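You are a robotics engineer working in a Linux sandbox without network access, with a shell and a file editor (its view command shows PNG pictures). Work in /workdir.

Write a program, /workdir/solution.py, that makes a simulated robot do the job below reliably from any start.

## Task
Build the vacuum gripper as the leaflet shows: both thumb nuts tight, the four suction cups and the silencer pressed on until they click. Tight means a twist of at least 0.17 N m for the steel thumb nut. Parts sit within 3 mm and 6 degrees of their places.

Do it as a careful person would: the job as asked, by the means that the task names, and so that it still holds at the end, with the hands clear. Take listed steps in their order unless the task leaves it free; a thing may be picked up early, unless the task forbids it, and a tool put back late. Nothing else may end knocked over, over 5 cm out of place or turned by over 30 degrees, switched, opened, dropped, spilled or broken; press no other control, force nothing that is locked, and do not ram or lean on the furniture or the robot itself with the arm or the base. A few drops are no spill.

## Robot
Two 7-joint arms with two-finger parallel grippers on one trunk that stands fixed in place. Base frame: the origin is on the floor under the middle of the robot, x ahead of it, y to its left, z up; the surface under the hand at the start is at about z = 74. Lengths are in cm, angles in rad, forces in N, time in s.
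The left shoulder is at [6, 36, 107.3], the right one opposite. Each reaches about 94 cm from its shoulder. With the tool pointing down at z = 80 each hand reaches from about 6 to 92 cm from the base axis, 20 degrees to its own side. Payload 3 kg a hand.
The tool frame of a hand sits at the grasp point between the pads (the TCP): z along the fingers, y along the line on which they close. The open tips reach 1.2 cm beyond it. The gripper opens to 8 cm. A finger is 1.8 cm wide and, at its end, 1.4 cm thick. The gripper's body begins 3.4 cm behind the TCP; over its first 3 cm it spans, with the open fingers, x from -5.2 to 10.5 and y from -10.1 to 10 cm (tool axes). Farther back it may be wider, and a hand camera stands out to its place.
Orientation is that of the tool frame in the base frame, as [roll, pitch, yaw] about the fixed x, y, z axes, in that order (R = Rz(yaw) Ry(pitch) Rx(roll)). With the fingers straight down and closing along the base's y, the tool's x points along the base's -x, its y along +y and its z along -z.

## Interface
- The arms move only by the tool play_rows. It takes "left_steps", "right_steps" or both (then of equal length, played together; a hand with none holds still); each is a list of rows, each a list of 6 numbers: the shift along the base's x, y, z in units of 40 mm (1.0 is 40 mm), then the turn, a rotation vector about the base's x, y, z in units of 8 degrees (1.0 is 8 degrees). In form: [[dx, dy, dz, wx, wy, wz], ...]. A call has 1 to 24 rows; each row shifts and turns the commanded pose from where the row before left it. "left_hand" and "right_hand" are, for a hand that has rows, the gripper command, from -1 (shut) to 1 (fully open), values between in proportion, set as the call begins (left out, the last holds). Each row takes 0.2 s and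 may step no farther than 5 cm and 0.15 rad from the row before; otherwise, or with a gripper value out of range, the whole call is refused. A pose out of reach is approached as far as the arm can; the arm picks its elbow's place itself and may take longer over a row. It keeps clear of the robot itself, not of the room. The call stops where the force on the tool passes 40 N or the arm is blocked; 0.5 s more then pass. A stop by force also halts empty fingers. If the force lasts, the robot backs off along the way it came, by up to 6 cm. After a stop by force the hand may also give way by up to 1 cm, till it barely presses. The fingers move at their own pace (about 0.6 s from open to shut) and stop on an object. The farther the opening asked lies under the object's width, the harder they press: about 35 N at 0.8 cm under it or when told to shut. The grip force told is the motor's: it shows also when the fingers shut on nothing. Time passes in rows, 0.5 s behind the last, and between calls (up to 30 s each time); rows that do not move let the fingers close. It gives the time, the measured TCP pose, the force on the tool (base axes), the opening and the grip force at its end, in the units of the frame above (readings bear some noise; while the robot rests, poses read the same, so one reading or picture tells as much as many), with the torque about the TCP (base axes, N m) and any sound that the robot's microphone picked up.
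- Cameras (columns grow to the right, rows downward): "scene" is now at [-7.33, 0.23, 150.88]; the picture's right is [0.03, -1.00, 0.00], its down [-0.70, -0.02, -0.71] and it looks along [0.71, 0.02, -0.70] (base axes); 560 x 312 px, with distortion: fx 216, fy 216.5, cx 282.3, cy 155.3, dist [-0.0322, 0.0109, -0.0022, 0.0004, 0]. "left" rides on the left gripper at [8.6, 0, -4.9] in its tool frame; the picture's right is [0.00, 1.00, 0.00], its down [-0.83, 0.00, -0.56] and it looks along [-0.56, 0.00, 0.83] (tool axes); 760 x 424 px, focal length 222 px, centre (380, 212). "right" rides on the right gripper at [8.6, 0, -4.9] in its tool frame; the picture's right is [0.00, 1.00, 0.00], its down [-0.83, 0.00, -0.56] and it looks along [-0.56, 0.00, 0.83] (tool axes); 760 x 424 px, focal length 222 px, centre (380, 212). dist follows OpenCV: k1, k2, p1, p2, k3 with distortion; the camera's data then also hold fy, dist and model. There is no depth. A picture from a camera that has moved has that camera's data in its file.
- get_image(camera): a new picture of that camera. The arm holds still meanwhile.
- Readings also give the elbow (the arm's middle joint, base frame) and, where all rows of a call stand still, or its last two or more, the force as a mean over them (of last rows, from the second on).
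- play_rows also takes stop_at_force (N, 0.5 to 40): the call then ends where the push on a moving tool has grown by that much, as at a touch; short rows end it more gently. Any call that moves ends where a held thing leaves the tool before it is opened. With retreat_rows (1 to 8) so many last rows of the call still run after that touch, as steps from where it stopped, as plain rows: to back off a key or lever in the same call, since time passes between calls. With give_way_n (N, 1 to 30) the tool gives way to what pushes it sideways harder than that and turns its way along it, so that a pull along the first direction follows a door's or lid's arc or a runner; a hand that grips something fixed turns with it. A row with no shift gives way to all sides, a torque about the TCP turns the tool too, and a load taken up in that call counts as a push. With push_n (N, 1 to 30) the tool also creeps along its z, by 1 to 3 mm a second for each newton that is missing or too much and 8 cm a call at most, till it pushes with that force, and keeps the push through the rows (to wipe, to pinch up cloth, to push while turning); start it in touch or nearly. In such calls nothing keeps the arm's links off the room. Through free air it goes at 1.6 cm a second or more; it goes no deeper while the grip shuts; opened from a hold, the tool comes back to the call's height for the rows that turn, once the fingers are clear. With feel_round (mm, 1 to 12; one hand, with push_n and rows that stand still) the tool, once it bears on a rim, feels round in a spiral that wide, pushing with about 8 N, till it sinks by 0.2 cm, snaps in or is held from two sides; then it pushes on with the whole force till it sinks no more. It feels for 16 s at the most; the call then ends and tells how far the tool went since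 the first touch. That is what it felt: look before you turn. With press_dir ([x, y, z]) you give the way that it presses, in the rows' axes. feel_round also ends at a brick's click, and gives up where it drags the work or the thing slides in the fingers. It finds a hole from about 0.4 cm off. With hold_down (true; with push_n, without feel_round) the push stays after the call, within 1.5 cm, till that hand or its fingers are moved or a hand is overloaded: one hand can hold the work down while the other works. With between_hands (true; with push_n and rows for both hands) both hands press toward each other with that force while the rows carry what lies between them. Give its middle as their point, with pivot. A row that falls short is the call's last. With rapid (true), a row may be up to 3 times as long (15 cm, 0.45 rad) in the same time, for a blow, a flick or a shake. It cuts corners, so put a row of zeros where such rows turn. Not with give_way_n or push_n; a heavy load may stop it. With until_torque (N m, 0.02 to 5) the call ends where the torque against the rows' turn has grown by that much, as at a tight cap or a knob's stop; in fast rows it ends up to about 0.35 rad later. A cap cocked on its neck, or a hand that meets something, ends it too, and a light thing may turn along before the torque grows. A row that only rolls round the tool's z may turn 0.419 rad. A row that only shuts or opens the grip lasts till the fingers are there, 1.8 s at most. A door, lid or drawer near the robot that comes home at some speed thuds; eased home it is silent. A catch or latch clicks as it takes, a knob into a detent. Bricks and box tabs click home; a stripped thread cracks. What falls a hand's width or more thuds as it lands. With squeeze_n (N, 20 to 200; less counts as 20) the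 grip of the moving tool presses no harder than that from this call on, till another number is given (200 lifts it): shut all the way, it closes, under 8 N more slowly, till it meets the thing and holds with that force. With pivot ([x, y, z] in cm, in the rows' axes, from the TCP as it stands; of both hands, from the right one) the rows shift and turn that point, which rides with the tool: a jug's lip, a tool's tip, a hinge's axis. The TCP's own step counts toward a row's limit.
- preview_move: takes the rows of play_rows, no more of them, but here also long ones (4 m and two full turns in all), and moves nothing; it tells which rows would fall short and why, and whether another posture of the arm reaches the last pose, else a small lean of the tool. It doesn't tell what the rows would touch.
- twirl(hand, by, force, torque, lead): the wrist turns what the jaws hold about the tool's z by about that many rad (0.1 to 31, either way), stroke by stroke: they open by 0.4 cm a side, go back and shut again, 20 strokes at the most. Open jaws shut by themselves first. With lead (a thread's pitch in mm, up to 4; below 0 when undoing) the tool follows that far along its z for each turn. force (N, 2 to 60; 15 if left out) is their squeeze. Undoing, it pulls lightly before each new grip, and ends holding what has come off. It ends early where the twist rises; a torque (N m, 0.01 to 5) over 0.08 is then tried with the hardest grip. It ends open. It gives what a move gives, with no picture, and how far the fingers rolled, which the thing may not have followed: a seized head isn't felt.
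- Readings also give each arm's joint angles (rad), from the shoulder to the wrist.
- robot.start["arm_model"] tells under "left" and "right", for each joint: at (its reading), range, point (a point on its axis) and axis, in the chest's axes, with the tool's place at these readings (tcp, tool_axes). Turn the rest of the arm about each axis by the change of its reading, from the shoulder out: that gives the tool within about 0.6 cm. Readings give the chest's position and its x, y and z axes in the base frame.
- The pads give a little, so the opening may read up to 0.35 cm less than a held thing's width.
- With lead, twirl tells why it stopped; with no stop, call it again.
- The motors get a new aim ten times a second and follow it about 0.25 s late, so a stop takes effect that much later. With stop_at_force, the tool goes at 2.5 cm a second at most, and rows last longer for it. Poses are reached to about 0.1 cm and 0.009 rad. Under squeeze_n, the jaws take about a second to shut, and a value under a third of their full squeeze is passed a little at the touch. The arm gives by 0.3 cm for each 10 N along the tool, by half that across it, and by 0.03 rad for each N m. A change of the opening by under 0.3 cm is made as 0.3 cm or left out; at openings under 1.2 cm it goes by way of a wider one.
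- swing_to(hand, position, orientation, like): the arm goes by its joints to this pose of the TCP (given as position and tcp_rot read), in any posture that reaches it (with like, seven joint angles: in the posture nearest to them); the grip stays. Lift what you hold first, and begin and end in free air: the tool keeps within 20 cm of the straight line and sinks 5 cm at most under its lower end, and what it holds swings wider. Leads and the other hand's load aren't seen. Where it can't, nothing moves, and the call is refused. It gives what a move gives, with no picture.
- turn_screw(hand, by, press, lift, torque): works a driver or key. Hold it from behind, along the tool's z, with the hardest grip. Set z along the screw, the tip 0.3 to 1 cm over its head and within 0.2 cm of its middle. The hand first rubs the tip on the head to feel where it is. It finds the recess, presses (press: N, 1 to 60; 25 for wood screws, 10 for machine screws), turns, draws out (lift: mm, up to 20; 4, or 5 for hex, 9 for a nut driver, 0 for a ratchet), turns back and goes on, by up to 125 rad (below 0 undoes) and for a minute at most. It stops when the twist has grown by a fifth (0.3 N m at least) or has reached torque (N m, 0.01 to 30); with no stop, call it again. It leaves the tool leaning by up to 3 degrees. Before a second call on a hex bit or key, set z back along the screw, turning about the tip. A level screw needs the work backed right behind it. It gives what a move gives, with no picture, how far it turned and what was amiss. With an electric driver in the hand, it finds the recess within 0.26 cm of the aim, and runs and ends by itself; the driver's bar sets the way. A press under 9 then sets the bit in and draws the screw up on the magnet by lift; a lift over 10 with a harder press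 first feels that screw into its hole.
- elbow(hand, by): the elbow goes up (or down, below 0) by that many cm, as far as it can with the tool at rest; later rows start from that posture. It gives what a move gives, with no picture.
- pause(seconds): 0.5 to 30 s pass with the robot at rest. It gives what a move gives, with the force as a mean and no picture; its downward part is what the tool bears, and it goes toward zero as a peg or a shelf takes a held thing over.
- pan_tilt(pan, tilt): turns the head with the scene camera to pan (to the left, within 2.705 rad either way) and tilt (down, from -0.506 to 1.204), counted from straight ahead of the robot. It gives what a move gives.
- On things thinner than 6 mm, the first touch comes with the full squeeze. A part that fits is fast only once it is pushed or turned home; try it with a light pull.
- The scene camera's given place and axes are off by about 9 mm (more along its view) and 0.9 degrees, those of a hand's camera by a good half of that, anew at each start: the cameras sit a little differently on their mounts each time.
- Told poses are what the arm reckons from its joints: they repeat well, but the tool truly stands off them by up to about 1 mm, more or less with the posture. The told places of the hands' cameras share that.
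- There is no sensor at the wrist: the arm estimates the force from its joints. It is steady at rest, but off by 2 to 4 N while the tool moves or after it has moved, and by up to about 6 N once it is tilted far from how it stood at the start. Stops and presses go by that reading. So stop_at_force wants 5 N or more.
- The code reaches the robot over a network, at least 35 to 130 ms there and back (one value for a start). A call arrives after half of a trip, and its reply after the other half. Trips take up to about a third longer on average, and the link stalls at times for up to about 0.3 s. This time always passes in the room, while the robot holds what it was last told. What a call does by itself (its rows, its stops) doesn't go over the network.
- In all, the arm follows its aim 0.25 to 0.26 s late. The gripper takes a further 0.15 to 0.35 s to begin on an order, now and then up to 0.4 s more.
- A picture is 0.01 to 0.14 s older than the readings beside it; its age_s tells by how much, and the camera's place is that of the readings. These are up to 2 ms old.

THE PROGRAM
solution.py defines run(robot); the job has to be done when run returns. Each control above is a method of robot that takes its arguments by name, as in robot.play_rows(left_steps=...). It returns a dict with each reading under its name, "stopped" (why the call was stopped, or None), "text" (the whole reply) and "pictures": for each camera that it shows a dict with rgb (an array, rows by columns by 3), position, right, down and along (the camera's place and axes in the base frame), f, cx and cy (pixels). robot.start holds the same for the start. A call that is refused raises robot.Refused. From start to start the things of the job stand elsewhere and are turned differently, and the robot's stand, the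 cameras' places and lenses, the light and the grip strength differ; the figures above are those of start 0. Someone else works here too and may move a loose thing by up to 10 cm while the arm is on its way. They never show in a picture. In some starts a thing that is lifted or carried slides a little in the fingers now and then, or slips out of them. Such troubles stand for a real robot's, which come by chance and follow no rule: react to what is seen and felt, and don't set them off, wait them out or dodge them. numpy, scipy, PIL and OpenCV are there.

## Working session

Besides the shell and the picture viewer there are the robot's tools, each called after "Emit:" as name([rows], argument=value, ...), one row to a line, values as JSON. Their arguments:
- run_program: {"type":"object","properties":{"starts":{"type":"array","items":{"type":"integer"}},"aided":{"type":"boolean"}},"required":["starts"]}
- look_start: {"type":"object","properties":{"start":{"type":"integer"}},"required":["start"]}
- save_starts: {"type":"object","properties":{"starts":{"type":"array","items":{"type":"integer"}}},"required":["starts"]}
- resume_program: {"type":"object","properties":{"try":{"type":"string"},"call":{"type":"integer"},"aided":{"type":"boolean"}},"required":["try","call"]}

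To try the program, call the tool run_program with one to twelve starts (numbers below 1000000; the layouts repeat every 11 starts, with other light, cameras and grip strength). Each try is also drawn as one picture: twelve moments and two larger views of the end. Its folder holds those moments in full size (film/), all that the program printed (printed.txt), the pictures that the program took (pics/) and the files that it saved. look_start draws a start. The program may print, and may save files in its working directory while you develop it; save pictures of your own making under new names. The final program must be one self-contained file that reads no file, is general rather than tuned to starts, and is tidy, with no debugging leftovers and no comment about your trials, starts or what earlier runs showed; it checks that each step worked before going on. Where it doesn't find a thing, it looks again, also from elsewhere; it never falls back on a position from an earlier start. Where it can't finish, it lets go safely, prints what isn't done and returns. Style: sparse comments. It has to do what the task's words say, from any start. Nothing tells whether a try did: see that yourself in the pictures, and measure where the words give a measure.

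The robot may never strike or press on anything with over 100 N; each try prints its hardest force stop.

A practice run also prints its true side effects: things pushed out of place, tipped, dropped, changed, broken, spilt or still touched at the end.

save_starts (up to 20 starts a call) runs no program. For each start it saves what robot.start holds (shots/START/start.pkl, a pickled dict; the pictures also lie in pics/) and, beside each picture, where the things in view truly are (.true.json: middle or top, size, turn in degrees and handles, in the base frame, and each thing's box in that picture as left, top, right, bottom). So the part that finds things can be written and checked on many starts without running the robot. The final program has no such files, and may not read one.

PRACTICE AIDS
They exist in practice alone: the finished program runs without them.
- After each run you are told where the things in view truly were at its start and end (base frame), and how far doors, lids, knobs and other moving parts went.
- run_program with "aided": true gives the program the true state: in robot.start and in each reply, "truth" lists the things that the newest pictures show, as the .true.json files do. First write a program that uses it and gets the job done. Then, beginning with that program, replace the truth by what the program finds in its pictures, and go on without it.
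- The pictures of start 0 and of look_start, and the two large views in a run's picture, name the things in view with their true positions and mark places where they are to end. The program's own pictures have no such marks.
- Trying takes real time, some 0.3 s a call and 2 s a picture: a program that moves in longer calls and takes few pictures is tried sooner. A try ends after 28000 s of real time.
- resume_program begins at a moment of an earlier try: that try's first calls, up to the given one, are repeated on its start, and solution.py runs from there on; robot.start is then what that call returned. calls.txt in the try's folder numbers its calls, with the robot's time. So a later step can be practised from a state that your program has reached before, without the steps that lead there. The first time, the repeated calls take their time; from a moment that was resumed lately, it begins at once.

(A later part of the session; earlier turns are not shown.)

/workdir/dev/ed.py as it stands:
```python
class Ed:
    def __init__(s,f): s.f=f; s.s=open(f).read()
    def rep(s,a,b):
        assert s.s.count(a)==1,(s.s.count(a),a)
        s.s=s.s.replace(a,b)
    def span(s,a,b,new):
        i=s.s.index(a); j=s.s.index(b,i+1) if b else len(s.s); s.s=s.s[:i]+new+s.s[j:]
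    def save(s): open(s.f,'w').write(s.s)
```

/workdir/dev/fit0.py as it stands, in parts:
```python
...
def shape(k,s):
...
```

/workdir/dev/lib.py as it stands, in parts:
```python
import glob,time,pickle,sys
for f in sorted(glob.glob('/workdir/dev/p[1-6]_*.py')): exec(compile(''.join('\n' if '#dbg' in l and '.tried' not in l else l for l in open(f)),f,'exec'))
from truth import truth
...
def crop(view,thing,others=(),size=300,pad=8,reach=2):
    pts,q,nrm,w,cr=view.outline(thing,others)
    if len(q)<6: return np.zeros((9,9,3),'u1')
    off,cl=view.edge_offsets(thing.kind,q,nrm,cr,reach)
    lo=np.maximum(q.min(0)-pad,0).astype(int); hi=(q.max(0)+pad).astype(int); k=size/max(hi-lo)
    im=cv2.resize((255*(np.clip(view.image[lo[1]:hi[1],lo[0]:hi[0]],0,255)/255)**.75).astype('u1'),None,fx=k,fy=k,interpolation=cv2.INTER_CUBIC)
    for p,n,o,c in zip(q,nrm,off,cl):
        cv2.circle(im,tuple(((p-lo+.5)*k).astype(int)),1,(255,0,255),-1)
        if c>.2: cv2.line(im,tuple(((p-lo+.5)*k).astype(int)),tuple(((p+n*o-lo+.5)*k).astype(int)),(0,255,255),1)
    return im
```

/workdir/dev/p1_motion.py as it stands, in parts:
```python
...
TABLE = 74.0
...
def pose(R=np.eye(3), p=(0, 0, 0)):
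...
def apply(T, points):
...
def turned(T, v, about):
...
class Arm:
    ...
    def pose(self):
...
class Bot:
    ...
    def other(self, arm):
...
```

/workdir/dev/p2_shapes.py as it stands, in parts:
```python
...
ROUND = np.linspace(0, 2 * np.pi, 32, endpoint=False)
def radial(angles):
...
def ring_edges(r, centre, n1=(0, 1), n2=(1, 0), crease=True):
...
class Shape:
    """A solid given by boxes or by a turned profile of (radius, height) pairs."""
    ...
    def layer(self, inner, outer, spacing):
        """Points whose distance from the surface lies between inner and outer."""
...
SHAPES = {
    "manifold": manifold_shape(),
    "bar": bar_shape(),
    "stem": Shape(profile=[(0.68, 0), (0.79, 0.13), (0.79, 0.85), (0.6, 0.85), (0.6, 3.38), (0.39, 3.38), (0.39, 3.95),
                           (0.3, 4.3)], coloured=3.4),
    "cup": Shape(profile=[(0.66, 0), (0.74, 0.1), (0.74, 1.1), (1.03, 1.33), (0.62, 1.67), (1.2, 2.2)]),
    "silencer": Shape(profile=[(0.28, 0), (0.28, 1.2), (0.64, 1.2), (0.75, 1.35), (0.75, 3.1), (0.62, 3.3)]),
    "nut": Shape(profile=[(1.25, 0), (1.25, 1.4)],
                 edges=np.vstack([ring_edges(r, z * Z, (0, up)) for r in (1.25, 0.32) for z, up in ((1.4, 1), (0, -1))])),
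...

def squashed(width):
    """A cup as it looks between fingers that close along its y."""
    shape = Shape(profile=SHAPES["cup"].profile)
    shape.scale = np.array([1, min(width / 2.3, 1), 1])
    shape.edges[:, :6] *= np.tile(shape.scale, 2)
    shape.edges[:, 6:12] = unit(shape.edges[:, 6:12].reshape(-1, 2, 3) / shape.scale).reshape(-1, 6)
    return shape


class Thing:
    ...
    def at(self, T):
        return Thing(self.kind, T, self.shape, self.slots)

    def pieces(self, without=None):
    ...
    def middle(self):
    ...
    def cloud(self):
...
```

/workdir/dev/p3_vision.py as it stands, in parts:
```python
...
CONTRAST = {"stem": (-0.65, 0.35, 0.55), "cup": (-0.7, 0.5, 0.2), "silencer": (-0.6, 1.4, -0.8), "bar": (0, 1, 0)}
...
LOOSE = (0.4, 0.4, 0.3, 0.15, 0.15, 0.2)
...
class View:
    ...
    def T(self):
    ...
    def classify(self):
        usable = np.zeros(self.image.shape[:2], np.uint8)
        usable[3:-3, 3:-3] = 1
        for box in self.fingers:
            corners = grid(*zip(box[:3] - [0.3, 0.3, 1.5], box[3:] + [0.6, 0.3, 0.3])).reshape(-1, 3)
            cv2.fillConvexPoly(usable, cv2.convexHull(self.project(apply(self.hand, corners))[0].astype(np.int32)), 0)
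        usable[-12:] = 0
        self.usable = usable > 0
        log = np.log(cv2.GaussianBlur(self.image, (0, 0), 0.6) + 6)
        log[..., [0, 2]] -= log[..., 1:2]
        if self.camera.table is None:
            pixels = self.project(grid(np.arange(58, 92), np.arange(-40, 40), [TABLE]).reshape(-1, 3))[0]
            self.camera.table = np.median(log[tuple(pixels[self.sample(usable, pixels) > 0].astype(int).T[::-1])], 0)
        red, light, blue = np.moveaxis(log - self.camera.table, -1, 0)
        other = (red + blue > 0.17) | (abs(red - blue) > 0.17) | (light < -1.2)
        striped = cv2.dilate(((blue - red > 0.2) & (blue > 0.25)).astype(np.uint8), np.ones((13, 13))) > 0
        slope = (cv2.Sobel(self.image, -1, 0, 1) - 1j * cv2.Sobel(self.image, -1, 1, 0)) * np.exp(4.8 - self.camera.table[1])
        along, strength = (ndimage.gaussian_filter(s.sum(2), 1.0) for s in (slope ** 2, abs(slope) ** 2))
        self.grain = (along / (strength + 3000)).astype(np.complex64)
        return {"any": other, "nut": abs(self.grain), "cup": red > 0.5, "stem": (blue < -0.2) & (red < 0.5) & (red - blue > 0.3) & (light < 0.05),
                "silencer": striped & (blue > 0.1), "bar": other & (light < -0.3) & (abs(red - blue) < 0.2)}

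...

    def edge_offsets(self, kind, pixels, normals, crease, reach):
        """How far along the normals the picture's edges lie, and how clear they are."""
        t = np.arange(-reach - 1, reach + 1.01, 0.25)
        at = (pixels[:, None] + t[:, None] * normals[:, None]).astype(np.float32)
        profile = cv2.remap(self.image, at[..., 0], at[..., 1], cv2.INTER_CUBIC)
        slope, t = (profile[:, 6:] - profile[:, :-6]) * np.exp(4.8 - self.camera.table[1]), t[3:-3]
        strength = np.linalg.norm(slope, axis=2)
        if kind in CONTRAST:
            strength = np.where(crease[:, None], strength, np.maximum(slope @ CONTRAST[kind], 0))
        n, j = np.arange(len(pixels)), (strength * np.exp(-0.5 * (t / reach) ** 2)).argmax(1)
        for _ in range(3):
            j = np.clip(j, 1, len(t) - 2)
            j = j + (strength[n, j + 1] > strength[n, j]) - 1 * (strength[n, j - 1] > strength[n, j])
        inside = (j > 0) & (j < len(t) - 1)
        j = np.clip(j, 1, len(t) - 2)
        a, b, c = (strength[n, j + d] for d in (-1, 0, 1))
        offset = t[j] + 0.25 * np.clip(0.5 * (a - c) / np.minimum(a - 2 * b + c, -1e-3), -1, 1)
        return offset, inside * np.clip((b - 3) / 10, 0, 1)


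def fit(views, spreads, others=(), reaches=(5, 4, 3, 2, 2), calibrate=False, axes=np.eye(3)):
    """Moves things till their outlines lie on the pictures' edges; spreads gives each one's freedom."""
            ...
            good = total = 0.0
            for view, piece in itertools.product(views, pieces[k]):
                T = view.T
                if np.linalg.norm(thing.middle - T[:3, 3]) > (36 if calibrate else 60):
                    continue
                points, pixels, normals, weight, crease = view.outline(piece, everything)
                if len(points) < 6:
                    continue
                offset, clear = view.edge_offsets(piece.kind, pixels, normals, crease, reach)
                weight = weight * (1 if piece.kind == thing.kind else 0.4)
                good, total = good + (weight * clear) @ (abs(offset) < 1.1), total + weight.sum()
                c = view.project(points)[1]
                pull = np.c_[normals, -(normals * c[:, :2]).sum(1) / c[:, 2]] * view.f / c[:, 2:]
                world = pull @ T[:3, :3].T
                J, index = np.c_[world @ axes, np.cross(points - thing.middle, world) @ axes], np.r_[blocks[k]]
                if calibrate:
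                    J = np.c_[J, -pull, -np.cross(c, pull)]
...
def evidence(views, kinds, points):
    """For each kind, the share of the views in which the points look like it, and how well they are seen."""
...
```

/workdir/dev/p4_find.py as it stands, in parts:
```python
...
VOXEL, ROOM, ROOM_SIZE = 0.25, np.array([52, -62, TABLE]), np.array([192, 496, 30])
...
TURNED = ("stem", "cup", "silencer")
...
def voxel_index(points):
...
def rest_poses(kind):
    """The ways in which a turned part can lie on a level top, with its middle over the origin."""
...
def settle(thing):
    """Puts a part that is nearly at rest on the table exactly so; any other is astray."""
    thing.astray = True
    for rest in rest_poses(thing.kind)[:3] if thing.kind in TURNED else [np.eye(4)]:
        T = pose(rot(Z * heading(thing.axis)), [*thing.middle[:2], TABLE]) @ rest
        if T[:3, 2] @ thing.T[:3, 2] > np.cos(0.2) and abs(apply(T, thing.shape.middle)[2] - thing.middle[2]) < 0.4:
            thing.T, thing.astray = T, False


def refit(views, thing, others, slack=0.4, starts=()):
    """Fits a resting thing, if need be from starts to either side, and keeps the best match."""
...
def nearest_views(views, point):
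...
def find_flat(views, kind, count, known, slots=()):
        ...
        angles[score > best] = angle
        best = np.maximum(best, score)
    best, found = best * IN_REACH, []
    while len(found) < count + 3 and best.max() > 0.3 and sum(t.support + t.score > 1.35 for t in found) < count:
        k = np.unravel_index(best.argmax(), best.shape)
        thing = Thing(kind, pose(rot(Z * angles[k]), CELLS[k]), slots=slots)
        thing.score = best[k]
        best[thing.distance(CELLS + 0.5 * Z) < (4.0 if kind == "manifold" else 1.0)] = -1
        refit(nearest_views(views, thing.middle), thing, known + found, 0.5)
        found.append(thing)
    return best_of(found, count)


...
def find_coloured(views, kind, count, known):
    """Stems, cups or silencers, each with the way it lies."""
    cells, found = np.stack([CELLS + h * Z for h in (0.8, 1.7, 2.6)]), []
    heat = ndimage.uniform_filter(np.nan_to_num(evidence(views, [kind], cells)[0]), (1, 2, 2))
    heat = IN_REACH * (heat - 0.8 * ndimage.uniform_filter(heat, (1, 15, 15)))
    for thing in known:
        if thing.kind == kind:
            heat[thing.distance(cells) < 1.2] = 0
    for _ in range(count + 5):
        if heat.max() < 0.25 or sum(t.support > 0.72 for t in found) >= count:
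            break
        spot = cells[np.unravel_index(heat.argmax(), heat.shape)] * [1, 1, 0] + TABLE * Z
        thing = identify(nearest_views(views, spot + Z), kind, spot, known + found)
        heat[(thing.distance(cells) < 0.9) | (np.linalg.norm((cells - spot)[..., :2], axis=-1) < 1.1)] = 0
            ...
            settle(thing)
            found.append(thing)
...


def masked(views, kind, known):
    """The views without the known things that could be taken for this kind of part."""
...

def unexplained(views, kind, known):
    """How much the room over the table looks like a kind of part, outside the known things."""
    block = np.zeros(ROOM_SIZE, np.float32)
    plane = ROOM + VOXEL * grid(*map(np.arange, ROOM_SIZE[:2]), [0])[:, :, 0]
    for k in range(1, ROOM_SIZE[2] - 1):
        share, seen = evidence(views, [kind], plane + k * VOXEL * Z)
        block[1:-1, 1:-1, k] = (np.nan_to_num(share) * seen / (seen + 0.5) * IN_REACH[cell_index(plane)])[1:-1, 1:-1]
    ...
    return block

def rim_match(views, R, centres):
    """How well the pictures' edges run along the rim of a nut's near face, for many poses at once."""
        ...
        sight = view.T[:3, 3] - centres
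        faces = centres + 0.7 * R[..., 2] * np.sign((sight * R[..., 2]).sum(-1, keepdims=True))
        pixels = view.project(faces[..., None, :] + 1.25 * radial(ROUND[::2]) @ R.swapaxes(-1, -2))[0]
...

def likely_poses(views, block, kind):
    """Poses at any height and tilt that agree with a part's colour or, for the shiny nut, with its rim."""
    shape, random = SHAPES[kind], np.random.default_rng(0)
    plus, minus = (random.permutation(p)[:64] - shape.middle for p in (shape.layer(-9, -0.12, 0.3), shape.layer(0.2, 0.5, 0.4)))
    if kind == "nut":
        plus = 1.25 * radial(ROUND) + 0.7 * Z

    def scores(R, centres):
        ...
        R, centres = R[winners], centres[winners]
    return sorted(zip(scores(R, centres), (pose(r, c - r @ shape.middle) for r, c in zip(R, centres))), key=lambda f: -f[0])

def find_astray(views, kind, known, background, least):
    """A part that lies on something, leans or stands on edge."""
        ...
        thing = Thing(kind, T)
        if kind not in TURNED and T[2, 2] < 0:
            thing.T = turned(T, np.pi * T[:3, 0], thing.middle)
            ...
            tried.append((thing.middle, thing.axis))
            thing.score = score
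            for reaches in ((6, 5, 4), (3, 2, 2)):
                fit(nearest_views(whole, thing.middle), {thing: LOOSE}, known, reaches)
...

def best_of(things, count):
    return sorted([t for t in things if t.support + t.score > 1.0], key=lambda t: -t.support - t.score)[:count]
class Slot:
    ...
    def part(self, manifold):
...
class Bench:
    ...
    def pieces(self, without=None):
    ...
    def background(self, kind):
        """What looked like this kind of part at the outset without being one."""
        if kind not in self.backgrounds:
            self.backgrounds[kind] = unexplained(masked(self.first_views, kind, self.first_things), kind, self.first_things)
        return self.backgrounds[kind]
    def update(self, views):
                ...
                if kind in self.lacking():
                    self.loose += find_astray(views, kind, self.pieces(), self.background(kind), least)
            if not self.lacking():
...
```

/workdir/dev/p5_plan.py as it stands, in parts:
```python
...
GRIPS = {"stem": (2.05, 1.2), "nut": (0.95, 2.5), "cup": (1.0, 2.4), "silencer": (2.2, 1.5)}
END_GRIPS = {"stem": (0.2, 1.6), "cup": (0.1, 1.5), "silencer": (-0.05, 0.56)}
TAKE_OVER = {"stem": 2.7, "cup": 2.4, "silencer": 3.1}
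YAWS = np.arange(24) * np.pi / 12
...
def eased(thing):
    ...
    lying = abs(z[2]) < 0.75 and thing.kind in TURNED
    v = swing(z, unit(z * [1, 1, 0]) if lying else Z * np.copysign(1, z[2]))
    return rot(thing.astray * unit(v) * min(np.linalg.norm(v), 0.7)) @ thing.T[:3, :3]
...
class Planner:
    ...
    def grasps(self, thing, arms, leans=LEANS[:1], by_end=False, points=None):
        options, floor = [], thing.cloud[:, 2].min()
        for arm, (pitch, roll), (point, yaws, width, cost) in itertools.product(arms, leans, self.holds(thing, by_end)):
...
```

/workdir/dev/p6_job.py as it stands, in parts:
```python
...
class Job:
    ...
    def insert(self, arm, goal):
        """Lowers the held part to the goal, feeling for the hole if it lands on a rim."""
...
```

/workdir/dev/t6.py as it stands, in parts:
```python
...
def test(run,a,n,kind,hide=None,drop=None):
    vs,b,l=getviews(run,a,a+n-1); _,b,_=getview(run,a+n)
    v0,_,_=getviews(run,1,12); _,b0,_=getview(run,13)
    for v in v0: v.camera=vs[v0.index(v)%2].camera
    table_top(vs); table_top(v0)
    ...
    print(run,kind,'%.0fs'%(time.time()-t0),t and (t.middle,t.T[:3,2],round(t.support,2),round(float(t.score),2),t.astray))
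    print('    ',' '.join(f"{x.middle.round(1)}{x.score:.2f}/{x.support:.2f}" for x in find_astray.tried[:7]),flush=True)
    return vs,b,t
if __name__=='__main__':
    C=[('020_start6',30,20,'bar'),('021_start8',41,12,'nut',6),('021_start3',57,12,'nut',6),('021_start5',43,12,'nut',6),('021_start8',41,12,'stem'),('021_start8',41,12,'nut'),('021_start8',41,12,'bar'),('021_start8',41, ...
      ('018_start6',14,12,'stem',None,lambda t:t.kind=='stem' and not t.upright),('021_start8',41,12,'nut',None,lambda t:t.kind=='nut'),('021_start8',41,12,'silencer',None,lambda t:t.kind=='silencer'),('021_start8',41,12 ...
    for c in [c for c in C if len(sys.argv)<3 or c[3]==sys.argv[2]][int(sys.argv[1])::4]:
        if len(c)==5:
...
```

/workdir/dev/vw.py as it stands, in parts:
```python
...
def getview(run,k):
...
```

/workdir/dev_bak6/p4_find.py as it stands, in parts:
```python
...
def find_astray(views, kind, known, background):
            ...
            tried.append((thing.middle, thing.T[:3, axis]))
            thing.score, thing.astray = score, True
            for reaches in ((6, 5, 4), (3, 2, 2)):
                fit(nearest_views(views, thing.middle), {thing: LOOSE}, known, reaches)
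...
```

View /workdir/pics/nutsv.png

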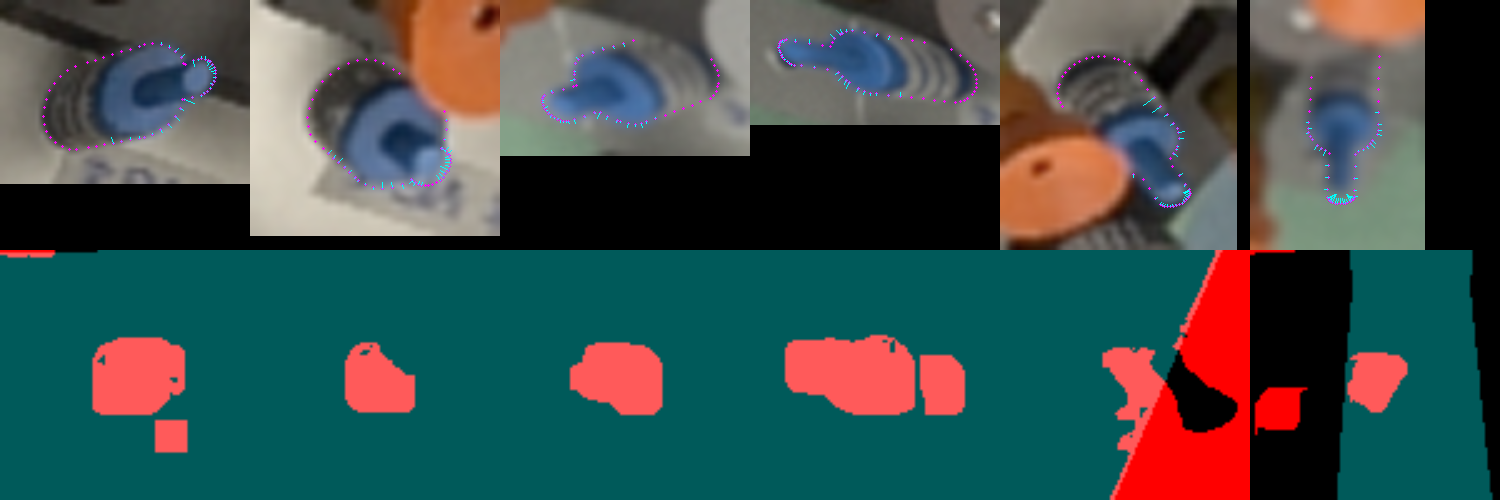

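```bash
cd /workdir/dev; cat > /tmp/e4.py <<'EOF'
import sys; sys.path.insert(0,'/workdir/dev')
from ed import Ed
e=Ed('p2_shapes.py')
e.span('    "nut": Shape(','}\n\n\ndef squashed','''    "nut": Shape(profile=[(0.7, 0), (0.7, 0.5), (1.25, 0.5), (1.25, 1.4)],
                 edges=np.vstack([ring_edges(r, z * Z, (0, 1 if z > 1 else -1))
                                  for r, z in ((1.25, 1.4), (0.32, 1.4), (1.25, 0.5), (0.7, 0), (0.32, 0))])),
''')
e.rep('''        return Thing(self.kind, T, self.shape, self.slots)
''','''        other = Thing(self.kind, T, self.shape, self.slots)
        other.astray = self.astray
        return other
''')
e.save()
e=Ed('p3_vision.py')
e.rep('''        striped = cv2.dilate(((blue - red > 0.2) & (blue > 0.25)).astype(np.uint8), np.ones((13, 13))) > 0
''','''        caps = (blue - red > 0.2) & (blue > 0.25)
        striped = cv2.dilate(caps.astype(np.uint8), np.ones((13, 13))) > 0
''')
e.rep('"silencer": striped & (blue > 0.1), ','"silencer": striped & (blue > 0.1), "caps": caps,\n                ')
e.rep('def edge_offsets(self, kind, pixels','def edge_offsets(self, thing, pixels')
e.rep('''        if kind in CONTRAST:
            strength = np.where(crease[:, None], strength, np.maximum(slope @ CONTRAST[kind], 0))
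''','''        if thing.kind in CONTRAST:
            against_table = np.maximum(slope @ CONTRAST[thing.kind], 0.45 * strength * thing.astray)
            strength = np.where(crease[:, None], strength, against_table)
''')
e.rep('view.edge_offsets(piece.kind, pixels','view.edge_offsets(piece, pixels')
e.save()
e=Ed('lib.py'); e.rep('view.edge_offsets(thing.kind,','view.edge_offsets(thing,'); e.save()
e=Ed('p4_find.py')
e.rep('''    for rest in rest_poses(thing.kind)[:3] if thing.kind in TURNED else [np.eye(4)]:''','''    for rest in [np.eye(4)] if thing.kind == "bar" else rest_poses(thing.kind)[:3 if thing.kind in TURNED else 2]:''')
e.rep('''        refit(nearest_views(views, thing.middle), thing, known + found, 0.5)
''','''        near = nearest_views(views, thing.middle)
        refit(near, thing, known + found, 0.5)
        if kind == "nut":
            refit(near, thing, known + found, starts=[thing.T, turned(thing.T, np.pi * X, thing.middle)])
''')
e.rep('faces = centres + 0.7 * R[..., 2] * np.sign((sight * R[..., 2]).sum(-1, keepdims=True))','faces = centres + R[..., 2] * np.where((sight * R[..., 2]).sum(-1, keepdims=True) > 0, 0.7, -0.2)')
e.rep('''    plus, minus = (random.permutation(p)[:64] - shape.middle for p in (shape.layer(-9, -0.12, 0.3), shape.layer(0.2, 0.5, 0.4)))
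    if kind == "nut":
        plus = 1.25 * radial(ROUND) + 0.7 * Z
''','''    plus = 1.25 * radial(ROUND) + 1.4 * Z if kind == "nut" else shape.layer(-9, -0.1, 0.2)
    if kind == "silencer":
        plus = plus[abs(plus[:, 2] - 2.4) > 0.65]
    plus, minus = (random.permutation(p)[:64] - shape.middle for p in (plus, shape.layer(0.2, 0.5, 0.4)))
''')
e.rep('''    return sorted(zip(scores(R, centres), (pose''','''    if kind == "nut":
        R, centres = np.r_[R, R * [1, -1, -1]], np.r_[centres, centres + 0.5 * R[..., 2]]
    return sorted(zip(scores(R, centres), (pose''')
e.rep('''        if kind not in TURNED and T[2, 2] < 0:''','''        if kind == "bar" and T[2, 2] < 0:''')
e.rep('''            thing.score = score
''','''            thing.score, thing.astray = score, True
''')
e.rep('evidence(views, [kind], plane','evidence(views, ["caps" if kind == "silencer" else kind], plane')
e.save()
e=Ed('p5_plan.py')
e.rep('"silencer": (-0.05, 0.56)}','"nut": (-0.2, 1.4), "silencer": (-0.05, 0.56)}')
e.rep('"cup": 2.4, "silencer": 3.1}','"cup": 2.4, "nut": 2.05, "silencer": 3.1}')
e.rep('Z * np.copysign(1, z[2]))','Z * np.copysign(1, z[2] + 0.5 * (thing.kind == "nut")))')
e.rep('options, floor = [], thing.cloud[:, 2].min()','options, floor = [], max(thing.cloud[:, 2].min(), TABLE)')
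e.save()
e=Ed('t6.py')
e.rep("    for c in [c for","    C+=[('022_start15',162,12,'silencer'),('022_start9',137,12,'nut',None,lambda t:t.kind=='nut'),('022_start10',121,12,'nut',None,lambda t:t.kind=='nut'),('022_start15',98,12,'nut',None,lambda t:t.kind=='nut'),('022_start17',103,12,'nut',None,lambda t:t.kind=='nut'),('022_start10',86,12,'bar',None,lambda t:t.kind=='bar'),('022_start15',22,12,'stem',None,lambda t:t.kind=='stem' and t.middle[2]>76.3),('021_start3',57,12,'silencer'),('022_start15',136,12,'cup',None,lambda t:t.kind=='cup' and not t.upright)]\n    for c in [c for")
e.save()
EOF
python /tmp/e4.py; export OMP_NUM_THREADS=1; rm /tmp/t6_*; for k in 0 1 2 3; do timeout 570 python t6.py $k > /tmp/t6_$k.txt 2>&1 & done; wait; cat /tmp/t6_*.txt | sed 's/np.float64//; s/array//g' | cut -c1-150
```

```text
020_start6 bar 44s (([70.72, 15.78, 75.24]), ([-0.4 , -0.92, -0.02]), (0.8), 0.73, True)
     [70.7 15.8 75.2]0.73/0.80 [70.7 15.8 75.2]0.73/0.79 [70.7 15.8 75.2]0.72/0.79 [70.7 15.8 75.4]0.67/0.77 [69.6 16.3 75.2]0.66/0.70 [68.7 16.7 75.2
021_start8 stem 31s None
     [ 69.  -22.1  76.9]0.20/0.32 [ 68.5 -22.   77.5]0.18/0.36 [ 69.4 -22.2  76.6]0.18/0.24 [ 68.4 -22.   78.2]0.17/0.30 [ 68.8 -22.1  77.2]0.17/0.30 
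018_start6 stem 32s (([72.58, 10.41, 76.43]), ([-0.99,  0.05, -0.16]), (0.88), 0.46, True)
     [72.6 10.4 76.4]0.46/0.88 [73.5 10.2 76.4]0.45/0.56 [73.2 10.3 76.2]0.43/0.56 [72.9 10.6 77.1]0.42/0.52 [73.1 10.8 77.8]0.42/0.54 [73.8 10.4 76.4
022_start15 silencer 36s None
     [59.9 -6.2 77.9]0.77/0.34 [59.7 -6.2 77.8]0.76/0.31 [60.  -6.3 78. ]0.76/0.29 [59.7 -6.1 77.6]0.76/0.42 [59.8 -6.1 77.6]0.76/0.33 [59.6 -6.1 77.7
Traceback (most recent call last):
  File "/workdir/dev/t6.py", line 21, in <module>
    test(*c)
    ~~~~^^^^
  File "/workdir/dev/t6.py", line 10, in test
    t0=time.time(); t=(find_astray(vs,kind,b.pieces(),unexplained(masked(v0,kind,b0.pieces()),kind,b0.pieces()),0.5) or [None])[0]
                                                                                 ~~~~~~~~~^^
  File "/workdir/dev/p4_find.py", line 293, in pieces
    return [t for t in self.manifold.pieces(without) + self.loose if t is not without]
                       ^^^^^^^^^^^^^^^^^^^^
AttributeError: 'NoneType' object has no attribute 'pieces'
  true [68.28 -1.62 77.5 ]
021_start8 nut 55s (([68.31, -1.62, 77.49]), ([-0.03,  0.01,  1.  ]), (0.81), 0.53, True)
     [68.3 -1.6 78. ]0.53/0.65 [68.3 -1.6 77.5]0.53/0.81 [68.3  6.  76. ]0.44/0.38 [68.6  5.6 75.9]0.44/0.44 [68.2  6.2 76.4]0.42/0.33 [68.5  5.8 75.3
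021_start8 nut 60s None
     [68.2  6.2 76.4]0.44/0.37 [68.5  5.6 76. ]0.44/0.44 [64.5  1.6 76.4]0.42/0.37 [64.8  1.5 75.8]0.42/0.41 [68.5  5.9 76.2]0.42/0.52 [68.6  5.7 75.3
021_start8 nut 46s (([ 65.62, -22.48,  74.7 ]), ([0., 0., 1.]), (0.98), 0.73, False)
     [ 65.6 -22.5  75.1]0.73/0.61 [ 65.6 -22.5  74.7]0.73/0.98
022_start9 nut 39s (([72.01,  3.2 , 74.21]), ([0.  , 0.02, 1.  ]), (0.8), 0.62, True)
     [72.   3.2 74.7]0.63/0.75 [72.   3.2 74.2]0.62/0.80 [ 78.  -18.8  76.1]0.50/0.53 [ 69.3 -13.8  76.3]0.50/0.48 [ 78.1 -18.9  75.5]0.49/0.69 [ 69.6
022_start10 bar 20s (([76.25, 11.62, 76.37]), ([ 0.07, -0.03,  1.  ]), (0.89), 0.7, True)
     [76.3 11.6 76.4]0.70/0.89 [76.5 12.2 76.4]0.69/0.62 [76.3 11.6 76.4]0.69/0.88 [76.2 11.5 76.4]0.67/0.75 [76.3 12.  76.7]0.64/0.50 [77.1 13.8 76.5
  true [62.82 -2.22 77.5 ]
021_start3 nut 55s (([62.84, -2.24, 77.48]), ([-0.02,  0.02,  1.  ]), (0.87), 0.64, True)
     [62.8 -2.2 78. ]0.64/0.60 [62.8 -2.2 77.5]0.64/0.87 [57.5 -8.  76.1]0.62/0.67 [57.6 -8.1 75.6]0.62/0.80 [57.6 -8.  76. ]0.51/0.40 [57.5 -7.7 75.8
021_start8 bar 37s None
     [94.2  1.5 80.8]0.16/0.34 [94.9  5.4 80.7]0.16/0.32 [94.6 -3.4 79.3]0.16/0.40 [94.7 -2.  79.4]0.15/0.41 [94.6  2.5 80.5]0.15/0.30 [93.8  2.4 80.7
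021_start8 silencer 33s (([86.67, 10.67, 74.87]), ([ 0.06, -0.89, -0.45]), (0.52), 0.63, True)
     [86.5 11.3 75.5]0.69/0.23 [86.1 11.3 75. ]0.68/0.21 [86.8 11.3 75.4]0.68/0.24 [86.6 10.9 74.9]0.67/0.44 [86.6 11.  74.8]0.67/0.23 [86.6 10.9 74.9
022_start10 nut 45s None
     [76.7 20.7 76. ]0.50/0.64 [76.7 20.8 75.4]0.50/0.60 [76.7 20.9 76.3]0.49/0.42 [76.6 20.4 75.8]0.49/0.49 [82.2 18.6 76. ]0.49/0.56 [82.4 18.7 75.6
022_start15 stem 21s None
     [63.9  0.2 76.2]0.47/0.46 [63.1  0.1 76.4]0.43/0.52 [63.9  0.5 76.8]0.36/0.49 [64.   0.  76.4]0.36/0.34 [62.8  0.2 76.5]0.35/0.39 [62.7  1.4 77.4
  true [ 81.16 -17.87  77.5 ]
021_start5 nut 56s (([ 81.19, -17.89,  77.44]), ([0.  , 0.03, 1.  ]), (0.96), 0.73, True)
     [ 81.2 -17.9  77.9]0.74/0.69 [ 81.2 -17.9  77.4]0.73/0.96 [ 81.4 -17.8  77.5]0.57/0.46 [ 81.2 -17.9  77.4]0.57/0.78 [ 77.  -20.7  76.3]0.52/0.45 
021_start8 cup 32s None
     [94.  -7.  79.9]0.20/0.31 [94.4 -6.7 79.8]0.20/0.29 [94.3 -6.7 80. ]0.19/0.27 [94.7 -6.3 79.5]0.19/0.32 [94.2 -6.9 80.3]0.19/0.31 [94.4 -6.7 80. 
021_start8 cup 32s (([ 68.63, -22.15,  74.96]), ([-0.98, -0.02,  0.21]), (0.89), 0.82, False)
     [ 68.6 -22.2  75. ]0.82/0.89 [ 68.5 -22.2  74.9]0.82/0.35 [ 68.5 -22.1  74.8]0.81/0.37 [ 68.6 -22.1  75.1]0.79/0.50 [ 68.5 -22.2  74.8]0.79/0.35 
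022_start15 nut 47s (([59.78, -5.68, 76.98]), ([ 0.74, -0.26,  0.62]), (0.8), 0.49, True)
     [63.1 -8.8 76.5]0.50/0.40 [63.1 -8.3 76.1]0.50/0.44 [60.1 -5.8 77.3]0.49/0.59 [59.8 -5.7 77. ]0.49/0.80 [63.  -9.  76.4]0.48/0.47 [63.2 -8.3 76.3
021_start3 silencer 21s None
     [65.  -4.1 76.5]0.10/0.23 [65.1 -4.3 76.4]0.09/0.32 [64.9 -4.2 76.6]0.09/0.27 [65.4 -4.3 76.2]0.09/0.33 [64.9 -4.1 76.6]0.09/0.28 [65.  -3.9 76.4
```

```bash
cd /workdir/dev; cat > /tmp/e5.py <<'EOF'
import sys; sys.path.insert(0,'/workdir/dev')
from ed import Ed
e=Ed('p2_shapes.py')
e.rep('((1.25, 1.4), (0.32, 1.4), (1.25, 0.5), (0.7, 0), (0.32, 0))','((1.25, 1.4), (0.32, 1.4), (1.25, 0.5), (0.32, 0))')
e.save()
e=Ed('p4_find.py')
e.span('def likely_poses(','def best_of(','''class Search:
    """Looks for a part at any height and tilt: by its colour or, for the shiny nut, by its rim."""

    def __init__(self, views, kind, known, background):
        self.kind, self.shape, self.known, self.random = kind, SHAPES[kind], known, np.random.default_rng(0)
        self.views, self.masked = views, masked(views, kind, known)
        self.likeness = np.maximum(unexplained(self.masked, kind) - background, 0)
        self.solid = np.zeros(ROOM_SIZE, np.float32)
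        self.solid[..., 0] = 1
        for thing in known:
            self.solid[voxel_index(apply(thing.T, thing.shape.layer(-9, -0.1, 0.2)))] = 1
        self.likeness *= 1 - self.solid
        shows = 1.25 * radial(ROUND) + 1.4 * Z if kind == "nut" else self.shape.layer(-9, -0.1, 0.2)
        if kind == "silencer":
            shows = shows[abs(shows[:, 2] - 2.4) > 0.65]
        self.shows, self.around, self.core = (self.random.permutation(p)[:48] - self.shape.middle for p in
                                              (shows, self.shape.layer(0.2, 0.5, 0.3), self.shape.layer(-9, -0.15, 0.2)))

    def scores(self, R, centres):
        def share(block, points):
            return block[voxel_index(centres[..., None, :] + points @ R.swapaxes(-1, -2))].mean(-1)

        if self.kind == "nut":
            return rim_match(self.masked, R, centres) - 1.5 * share(self.solid, self.core)
        return share(self.likeness, self.shows) - 0.5 * share(self.likeness, self.around) - 1.5 * share(self.solid, self.core)

    def jiggled(self, R, centres, step, n):
        """For each pose, itself and n - 1 poses near it."""
        half = (self.shape.high - self.shape.low) / 2
        noise = step * self.random.normal(size=(2, len(R), n, 3)) * (np.arange(n) > 0)[:, None]
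        turns = Rotation.from_rotvec((noise[0] / np.sqrt(half @ half - half ** 2)).reshape(-1, 3)).as_matrix()
        return R[:, None] @ turns.reshape(-1, n, 3, 3), centres[:, None] + noise[1] * half ** 0.5 @ R.swapaxes(1, 2)

    def likely(self):
        """Unlike turns and centres that score well, best first."""
        seeds, best = ROOM + VOXEL * np.argwhere(self.likeness >= 0.6 * self.likeness.max()), []
        for _ in range(60):
            R = Rotation.from_quat(self.random.normal(size=(5000, 4))).as_matrix()
            centres = self.random.choice(seeds, len(R)) - (R @ self.random.choice(self.shows, len(R))[..., None])[..., 0]
            best += [(R[k], centres[k]) for k in np.argsort(-self.scores(R, centres))[:8]]
        R, centres = map(np.array, zip(*best))
        R, centres = np.r_[R, R * [1, -1, -1]], np.r_[centres, centres + 0.5 * R[..., 2] * (self.kind == "nut")]
        for step in 0.35 * 0.8 ** np.arange(9):
            R, centres = self.jiggled(R, centres, step, 20)
            winners = np.arange(len(R)), self.scores(R, centres).argmax(1)
            R, centres = R[winners], centres[winners]
        chosen, axes = [], R[..., 0 if self.kind == "bar" else 2]
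        for k in np.argsort(-self.scores(R, centres)):
            if all(np.linalg.norm(centres[k] - centres[j]) > 0.6 or axes[k] @ axes[j] < 0.85 for j in chosen):
                chosen.append(k)
        return R[chosen], centres[chosen]

    def fitted(self, R, centre):
        R = R * [1, -1, -1] if self.kind == "bar" and R[2, 2] < 0 else R
        thing = Thing(self.kind, pose(R, centre - R @ self.shape.middle))
        thing.astray = True
        for reaches in ((5, 4), (3, 2, 2)):
            fit(nearest_views(self.views, centre), {thing: LOOSE}, self.known, reaches)
        thing.score = self.scores(thing.T[:3, :3], thing.middle)
        return thing

    def find(self, least):
        found = [self.fitted(R, centre) for R, centre in itertools.islice(zip(*self.likely()), 20)]
        for _ in range(3):
            best = max(found, key=lambda t: t.support + t.score)
            if best.support < 0.8 and best.score > 0.25:
                R, centres = self.jiggled(best.T[None, :3, :3], best.middle[None], 0.3, 10)
                found += map(self.fitted, R[0], centres[0])
        self.tried = sorted(found, key=lambda t: -t.support - t.score)  #dbg
        found = best_of([t for t in found if t.support > max(least, 0.7 * (self.kind == "nut")) and t.score > 0.25], 1)
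        for thing in found:
            settle(thing)
        return found


''')
e.span('def unexplained(','    block = np.zeros(ROOM_SIZE','''def unexplained(views, kind):
    """How much the room over the table looks like a kind of part."""
''')
e.rep('''    for thing in known:
        block[voxel_index(apply(thing.T, thing.shape.layer(-9, 0.15, 0.2)))] = 0
''','')
e.rep('self.first_things), kind, self.first_things)','self.first_things), kind)')
e.rep('find_astray(views, kind, self.pieces(), self.background(kind), least)','Search(views, kind, self.pieces(), self.background(kind)).find(least)')
e.save()
e=Ed('t6.py')
e.rep("t=(find_astray(vs,kind,b.pieces(),unexplained(masked(v0,kind,b0.pieces()),kind,b0.pieces()),0.5) or [None])[0]","S=Search(vs,kind,b.pieces(),unexplained(masked(v0,kind,b0.pieces()),kind)); t=(S.find(0.5) or [None])[0]")
e.rep("find_astray.tried[:7]","S.tried[:4]")
e.rep("_,b0,_=getview(run,13)","_,b0,_=getview(run,13)\n    if b0.manifold is None: _,b0,_=getview(run,21)")
e.rep("('021_start8',41,12,'stem'),","");e.rep("('021_start8',41,12,'bar'),('021_start8',41,12,'cup'),","")
e.save()
EOF
python /tmp/e5.py; export OMP_NUM_THREADS=1; rm /tmp/t6_*; for k in 0 1 2 3; do timeout 570 python t6.py $k > /tmp/t6_$k.txt 2>&1 & done; wait; cat /tmp/t6_*.txt | sed 's/np.float64//; s/array//g' | cut -c1-150
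```

```text
020_start6 bar 71s (([70.72, 15.78, 75.25]), ([-0.4 , -0.91, -0.02]), (0.79), 0.71, True)
     [70.7 15.8 75.2]0.71/0.79 [70.7 15.8 75.3]0.68/0.77 [70.7 15.8 75.2]0.67/0.79 [70.7 15.8 75.2]0.71/0.74
021_start8 nut 75s None
     [70.8 -2.4 78.1]0.27/0.48 [70.8 -2.4 78.1]0.26/0.49 [70.8 -2.4 78.1]0.26/0.49 [70.9 -2.4 78.1]0.29/0.44
021_start8 cup 32s (([ 68.63, -22.15,  74.96]), ([-0.98, -0.02,  0.21]), (0.89), 0.78, False)
     [ 68.6 -22.2  75. ]0.78/0.89 [ 68.6 -22.1  75.2]0.78/0.56 [ 68.7 -22.1  75.1]0.80/0.52 [ 68.2 -22.1  75.5]0.74/0.49
022_start15 nut 52s (([59.78, -5.7 , 77.  ]), ([ 0.74, -0.25,  0.62]), (0.82), 0.48, True)
     [59.8 -5.7 77. ]0.48/0.82 [60.1 -5.8 77.3]0.47/0.78 [59.8 -5.2 76.5]0.41/0.60 [59.9 -5.5 76.9]0.41/0.58
021_start3 silencer 17s None
     [65.8 -3.2 76.3]0.05/0.38 [65.8 -3.1 76.3]0.06/0.31 [65.9 -3.5 76.2]0.09/0.27 [66.1 -3.2 76.2]0.08/0.28
  true [68.28 -1.62 77.5 ]
021_start8 nut 65s (([68.31, -1.62, 77.49]), ([-0.03,  0.01,  1.  ]), (0.8), 0.48, True)
     [68.3 -1.6 77.5]0.48/0.80 [68.3 -1.6 78. ]0.50/0.72 [68.3 -1.2 77.4]0.40/0.60 [68.6 -0.9 78.1]0.39/0.48
018_start6 stem 38s (([72.58, 10.45, 76.52]), ([-0.99,  0.07, -0.09]), (0.82), 0.39, True)
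     [72.6 10.4 76.5]0.39/0.82 [72.6 10.4 76.5]0.42/0.79 [72.8 10.3 76.2]0.37/0.70 [72.5 10.4 76.3]0.34/0.69
022_start15 silencer 53s None
     [59.7 -6.2 77.6]0.75/0.47 [59.7 -6.1 77.6]0.74/0.46 [59.7 -6.2 77.6]0.73/0.46 [59.7 -6.2 77.6]0.73/0.46
022_start17 nut 63s (([69.38, 10.69, 76.61]), ([-0.02, -0.01, -1.  ]), (0.82), 0.63, True)
     [69.4 10.7 76.6]0.63/0.82 [69.4 10.7 76.1]0.62/0.74 [69.4 10.5 76.2]0.52/0.61 [69.3 10.7 76.6]0.52/0.61
022_start15 cup 17s (([ 64.07, -24.59,  74.96]), ([-0.55, -0.81,  0.21]), (0.93), 0.81, False)
     [ 64.1 -24.6  75. ]0.81/0.93 [ 64.1 -24.7  75. ]0.78/0.47 [ 64.1 -24.4  75.1]0.75/0.44 [ 64.  -24.6  75.2]0.73/0.43
  true [62.82 -2.22 77.5 ]
021_start3 nut 64s (([62.84, -2.23, 77.47]), ([-0.02,  0.02,  1.  ]), (0.87), 0.56, True)
     [62.8 -2.2 77.5]0.56/0.87 [57.5 -8.  76.1]0.62/0.79 [57.6 -8.1 75.6]0.61/0.78 [62.8 -2.2 78. ]0.56/0.71
021_start8 nut 58s (([ 65.62, -22.48,  74.7 ]), ([0., 0., 1.]), (0.98), 0.73, False)
     [ 65.6 -22.5  74.7]0.73/0.98 [ 65.6 -22.5  75.1]0.73/0.86 [ 65.7 -22.5  75.2]0.70/0.66 [ 65.8 -22.6  75. ]0.61/0.61
022_start9 nut 65s (([72.02,  3.2 , 74.7 ]), ([-0.,  0., -1.]), (0.86), 0.61, False)
     [72.   3.2 74.7]0.61/0.86 [72.   3.2 74.2]0.46/0.80 [ 79.5 -19.7  74.9]0.26/0.77 [71.9  3.4 75.5]0.41/0.53
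022_start10 bar 39s (([76.25, 11.64, 76.32]), ([ 0.02, -0.01,  1.  ]), (0.9), 0.65, True)
     [76.3 11.6 76.3]0.65/0.90 [76.3 11.6 76.4]0.64/0.91 [76.6 12.4 76.4]0.64/0.61 [76.8 13.1 76.4]0.63/0.55
  true [ 81.16 -17.87  77.5 ]
021_start5 nut 65s (([ 81.18, -17.88,  77.45]), ([0.  , 0.02, 1.  ]), (0.96), 0.64, True)
     [ 81.2 -17.9  77.4]0.64/0.96 [ 81.2 -17.9  77.4]0.63/0.96 [ 81.2 -17.9  77.9]0.70/0.87 [ 81.2 -17.8  77.4]0.62/0.94
021_start8 silencer 37s (([86.7 , 10.51, 74.75]), ([ 0.03, -1.  ,  0.  ]), (0.81), 0.54, False)
     [86.7 10.5 74.8]0.54/0.81 [86.7 10.5 74.8]0.53/0.80 [86.7 10.6 74.8]0.50/0.64 [86.5 10.5 75.2]0.59/0.54
022_start10 nut 63s (([82.21, 41.53, 75.34]), ([-0.19, -0.98, -0.01]), (0.84), 0.34, True)
     [82.2 41.5 75.3]0.34/0.84 [82.2 41.6 75.3]0.34/0.83 [82.1 41.1 75.3]0.34/0.68 [82.  41.2 75.5]0.35/0.65
022_start15 stem 45s None
     [64.   0.1 76.4]0.35/0.65 [64.1  0.4 76.4]0.35/0.63 [64.   0.1 76.4]0.37/0.60 [64.   0.1 76.4]0.37/0.60
```

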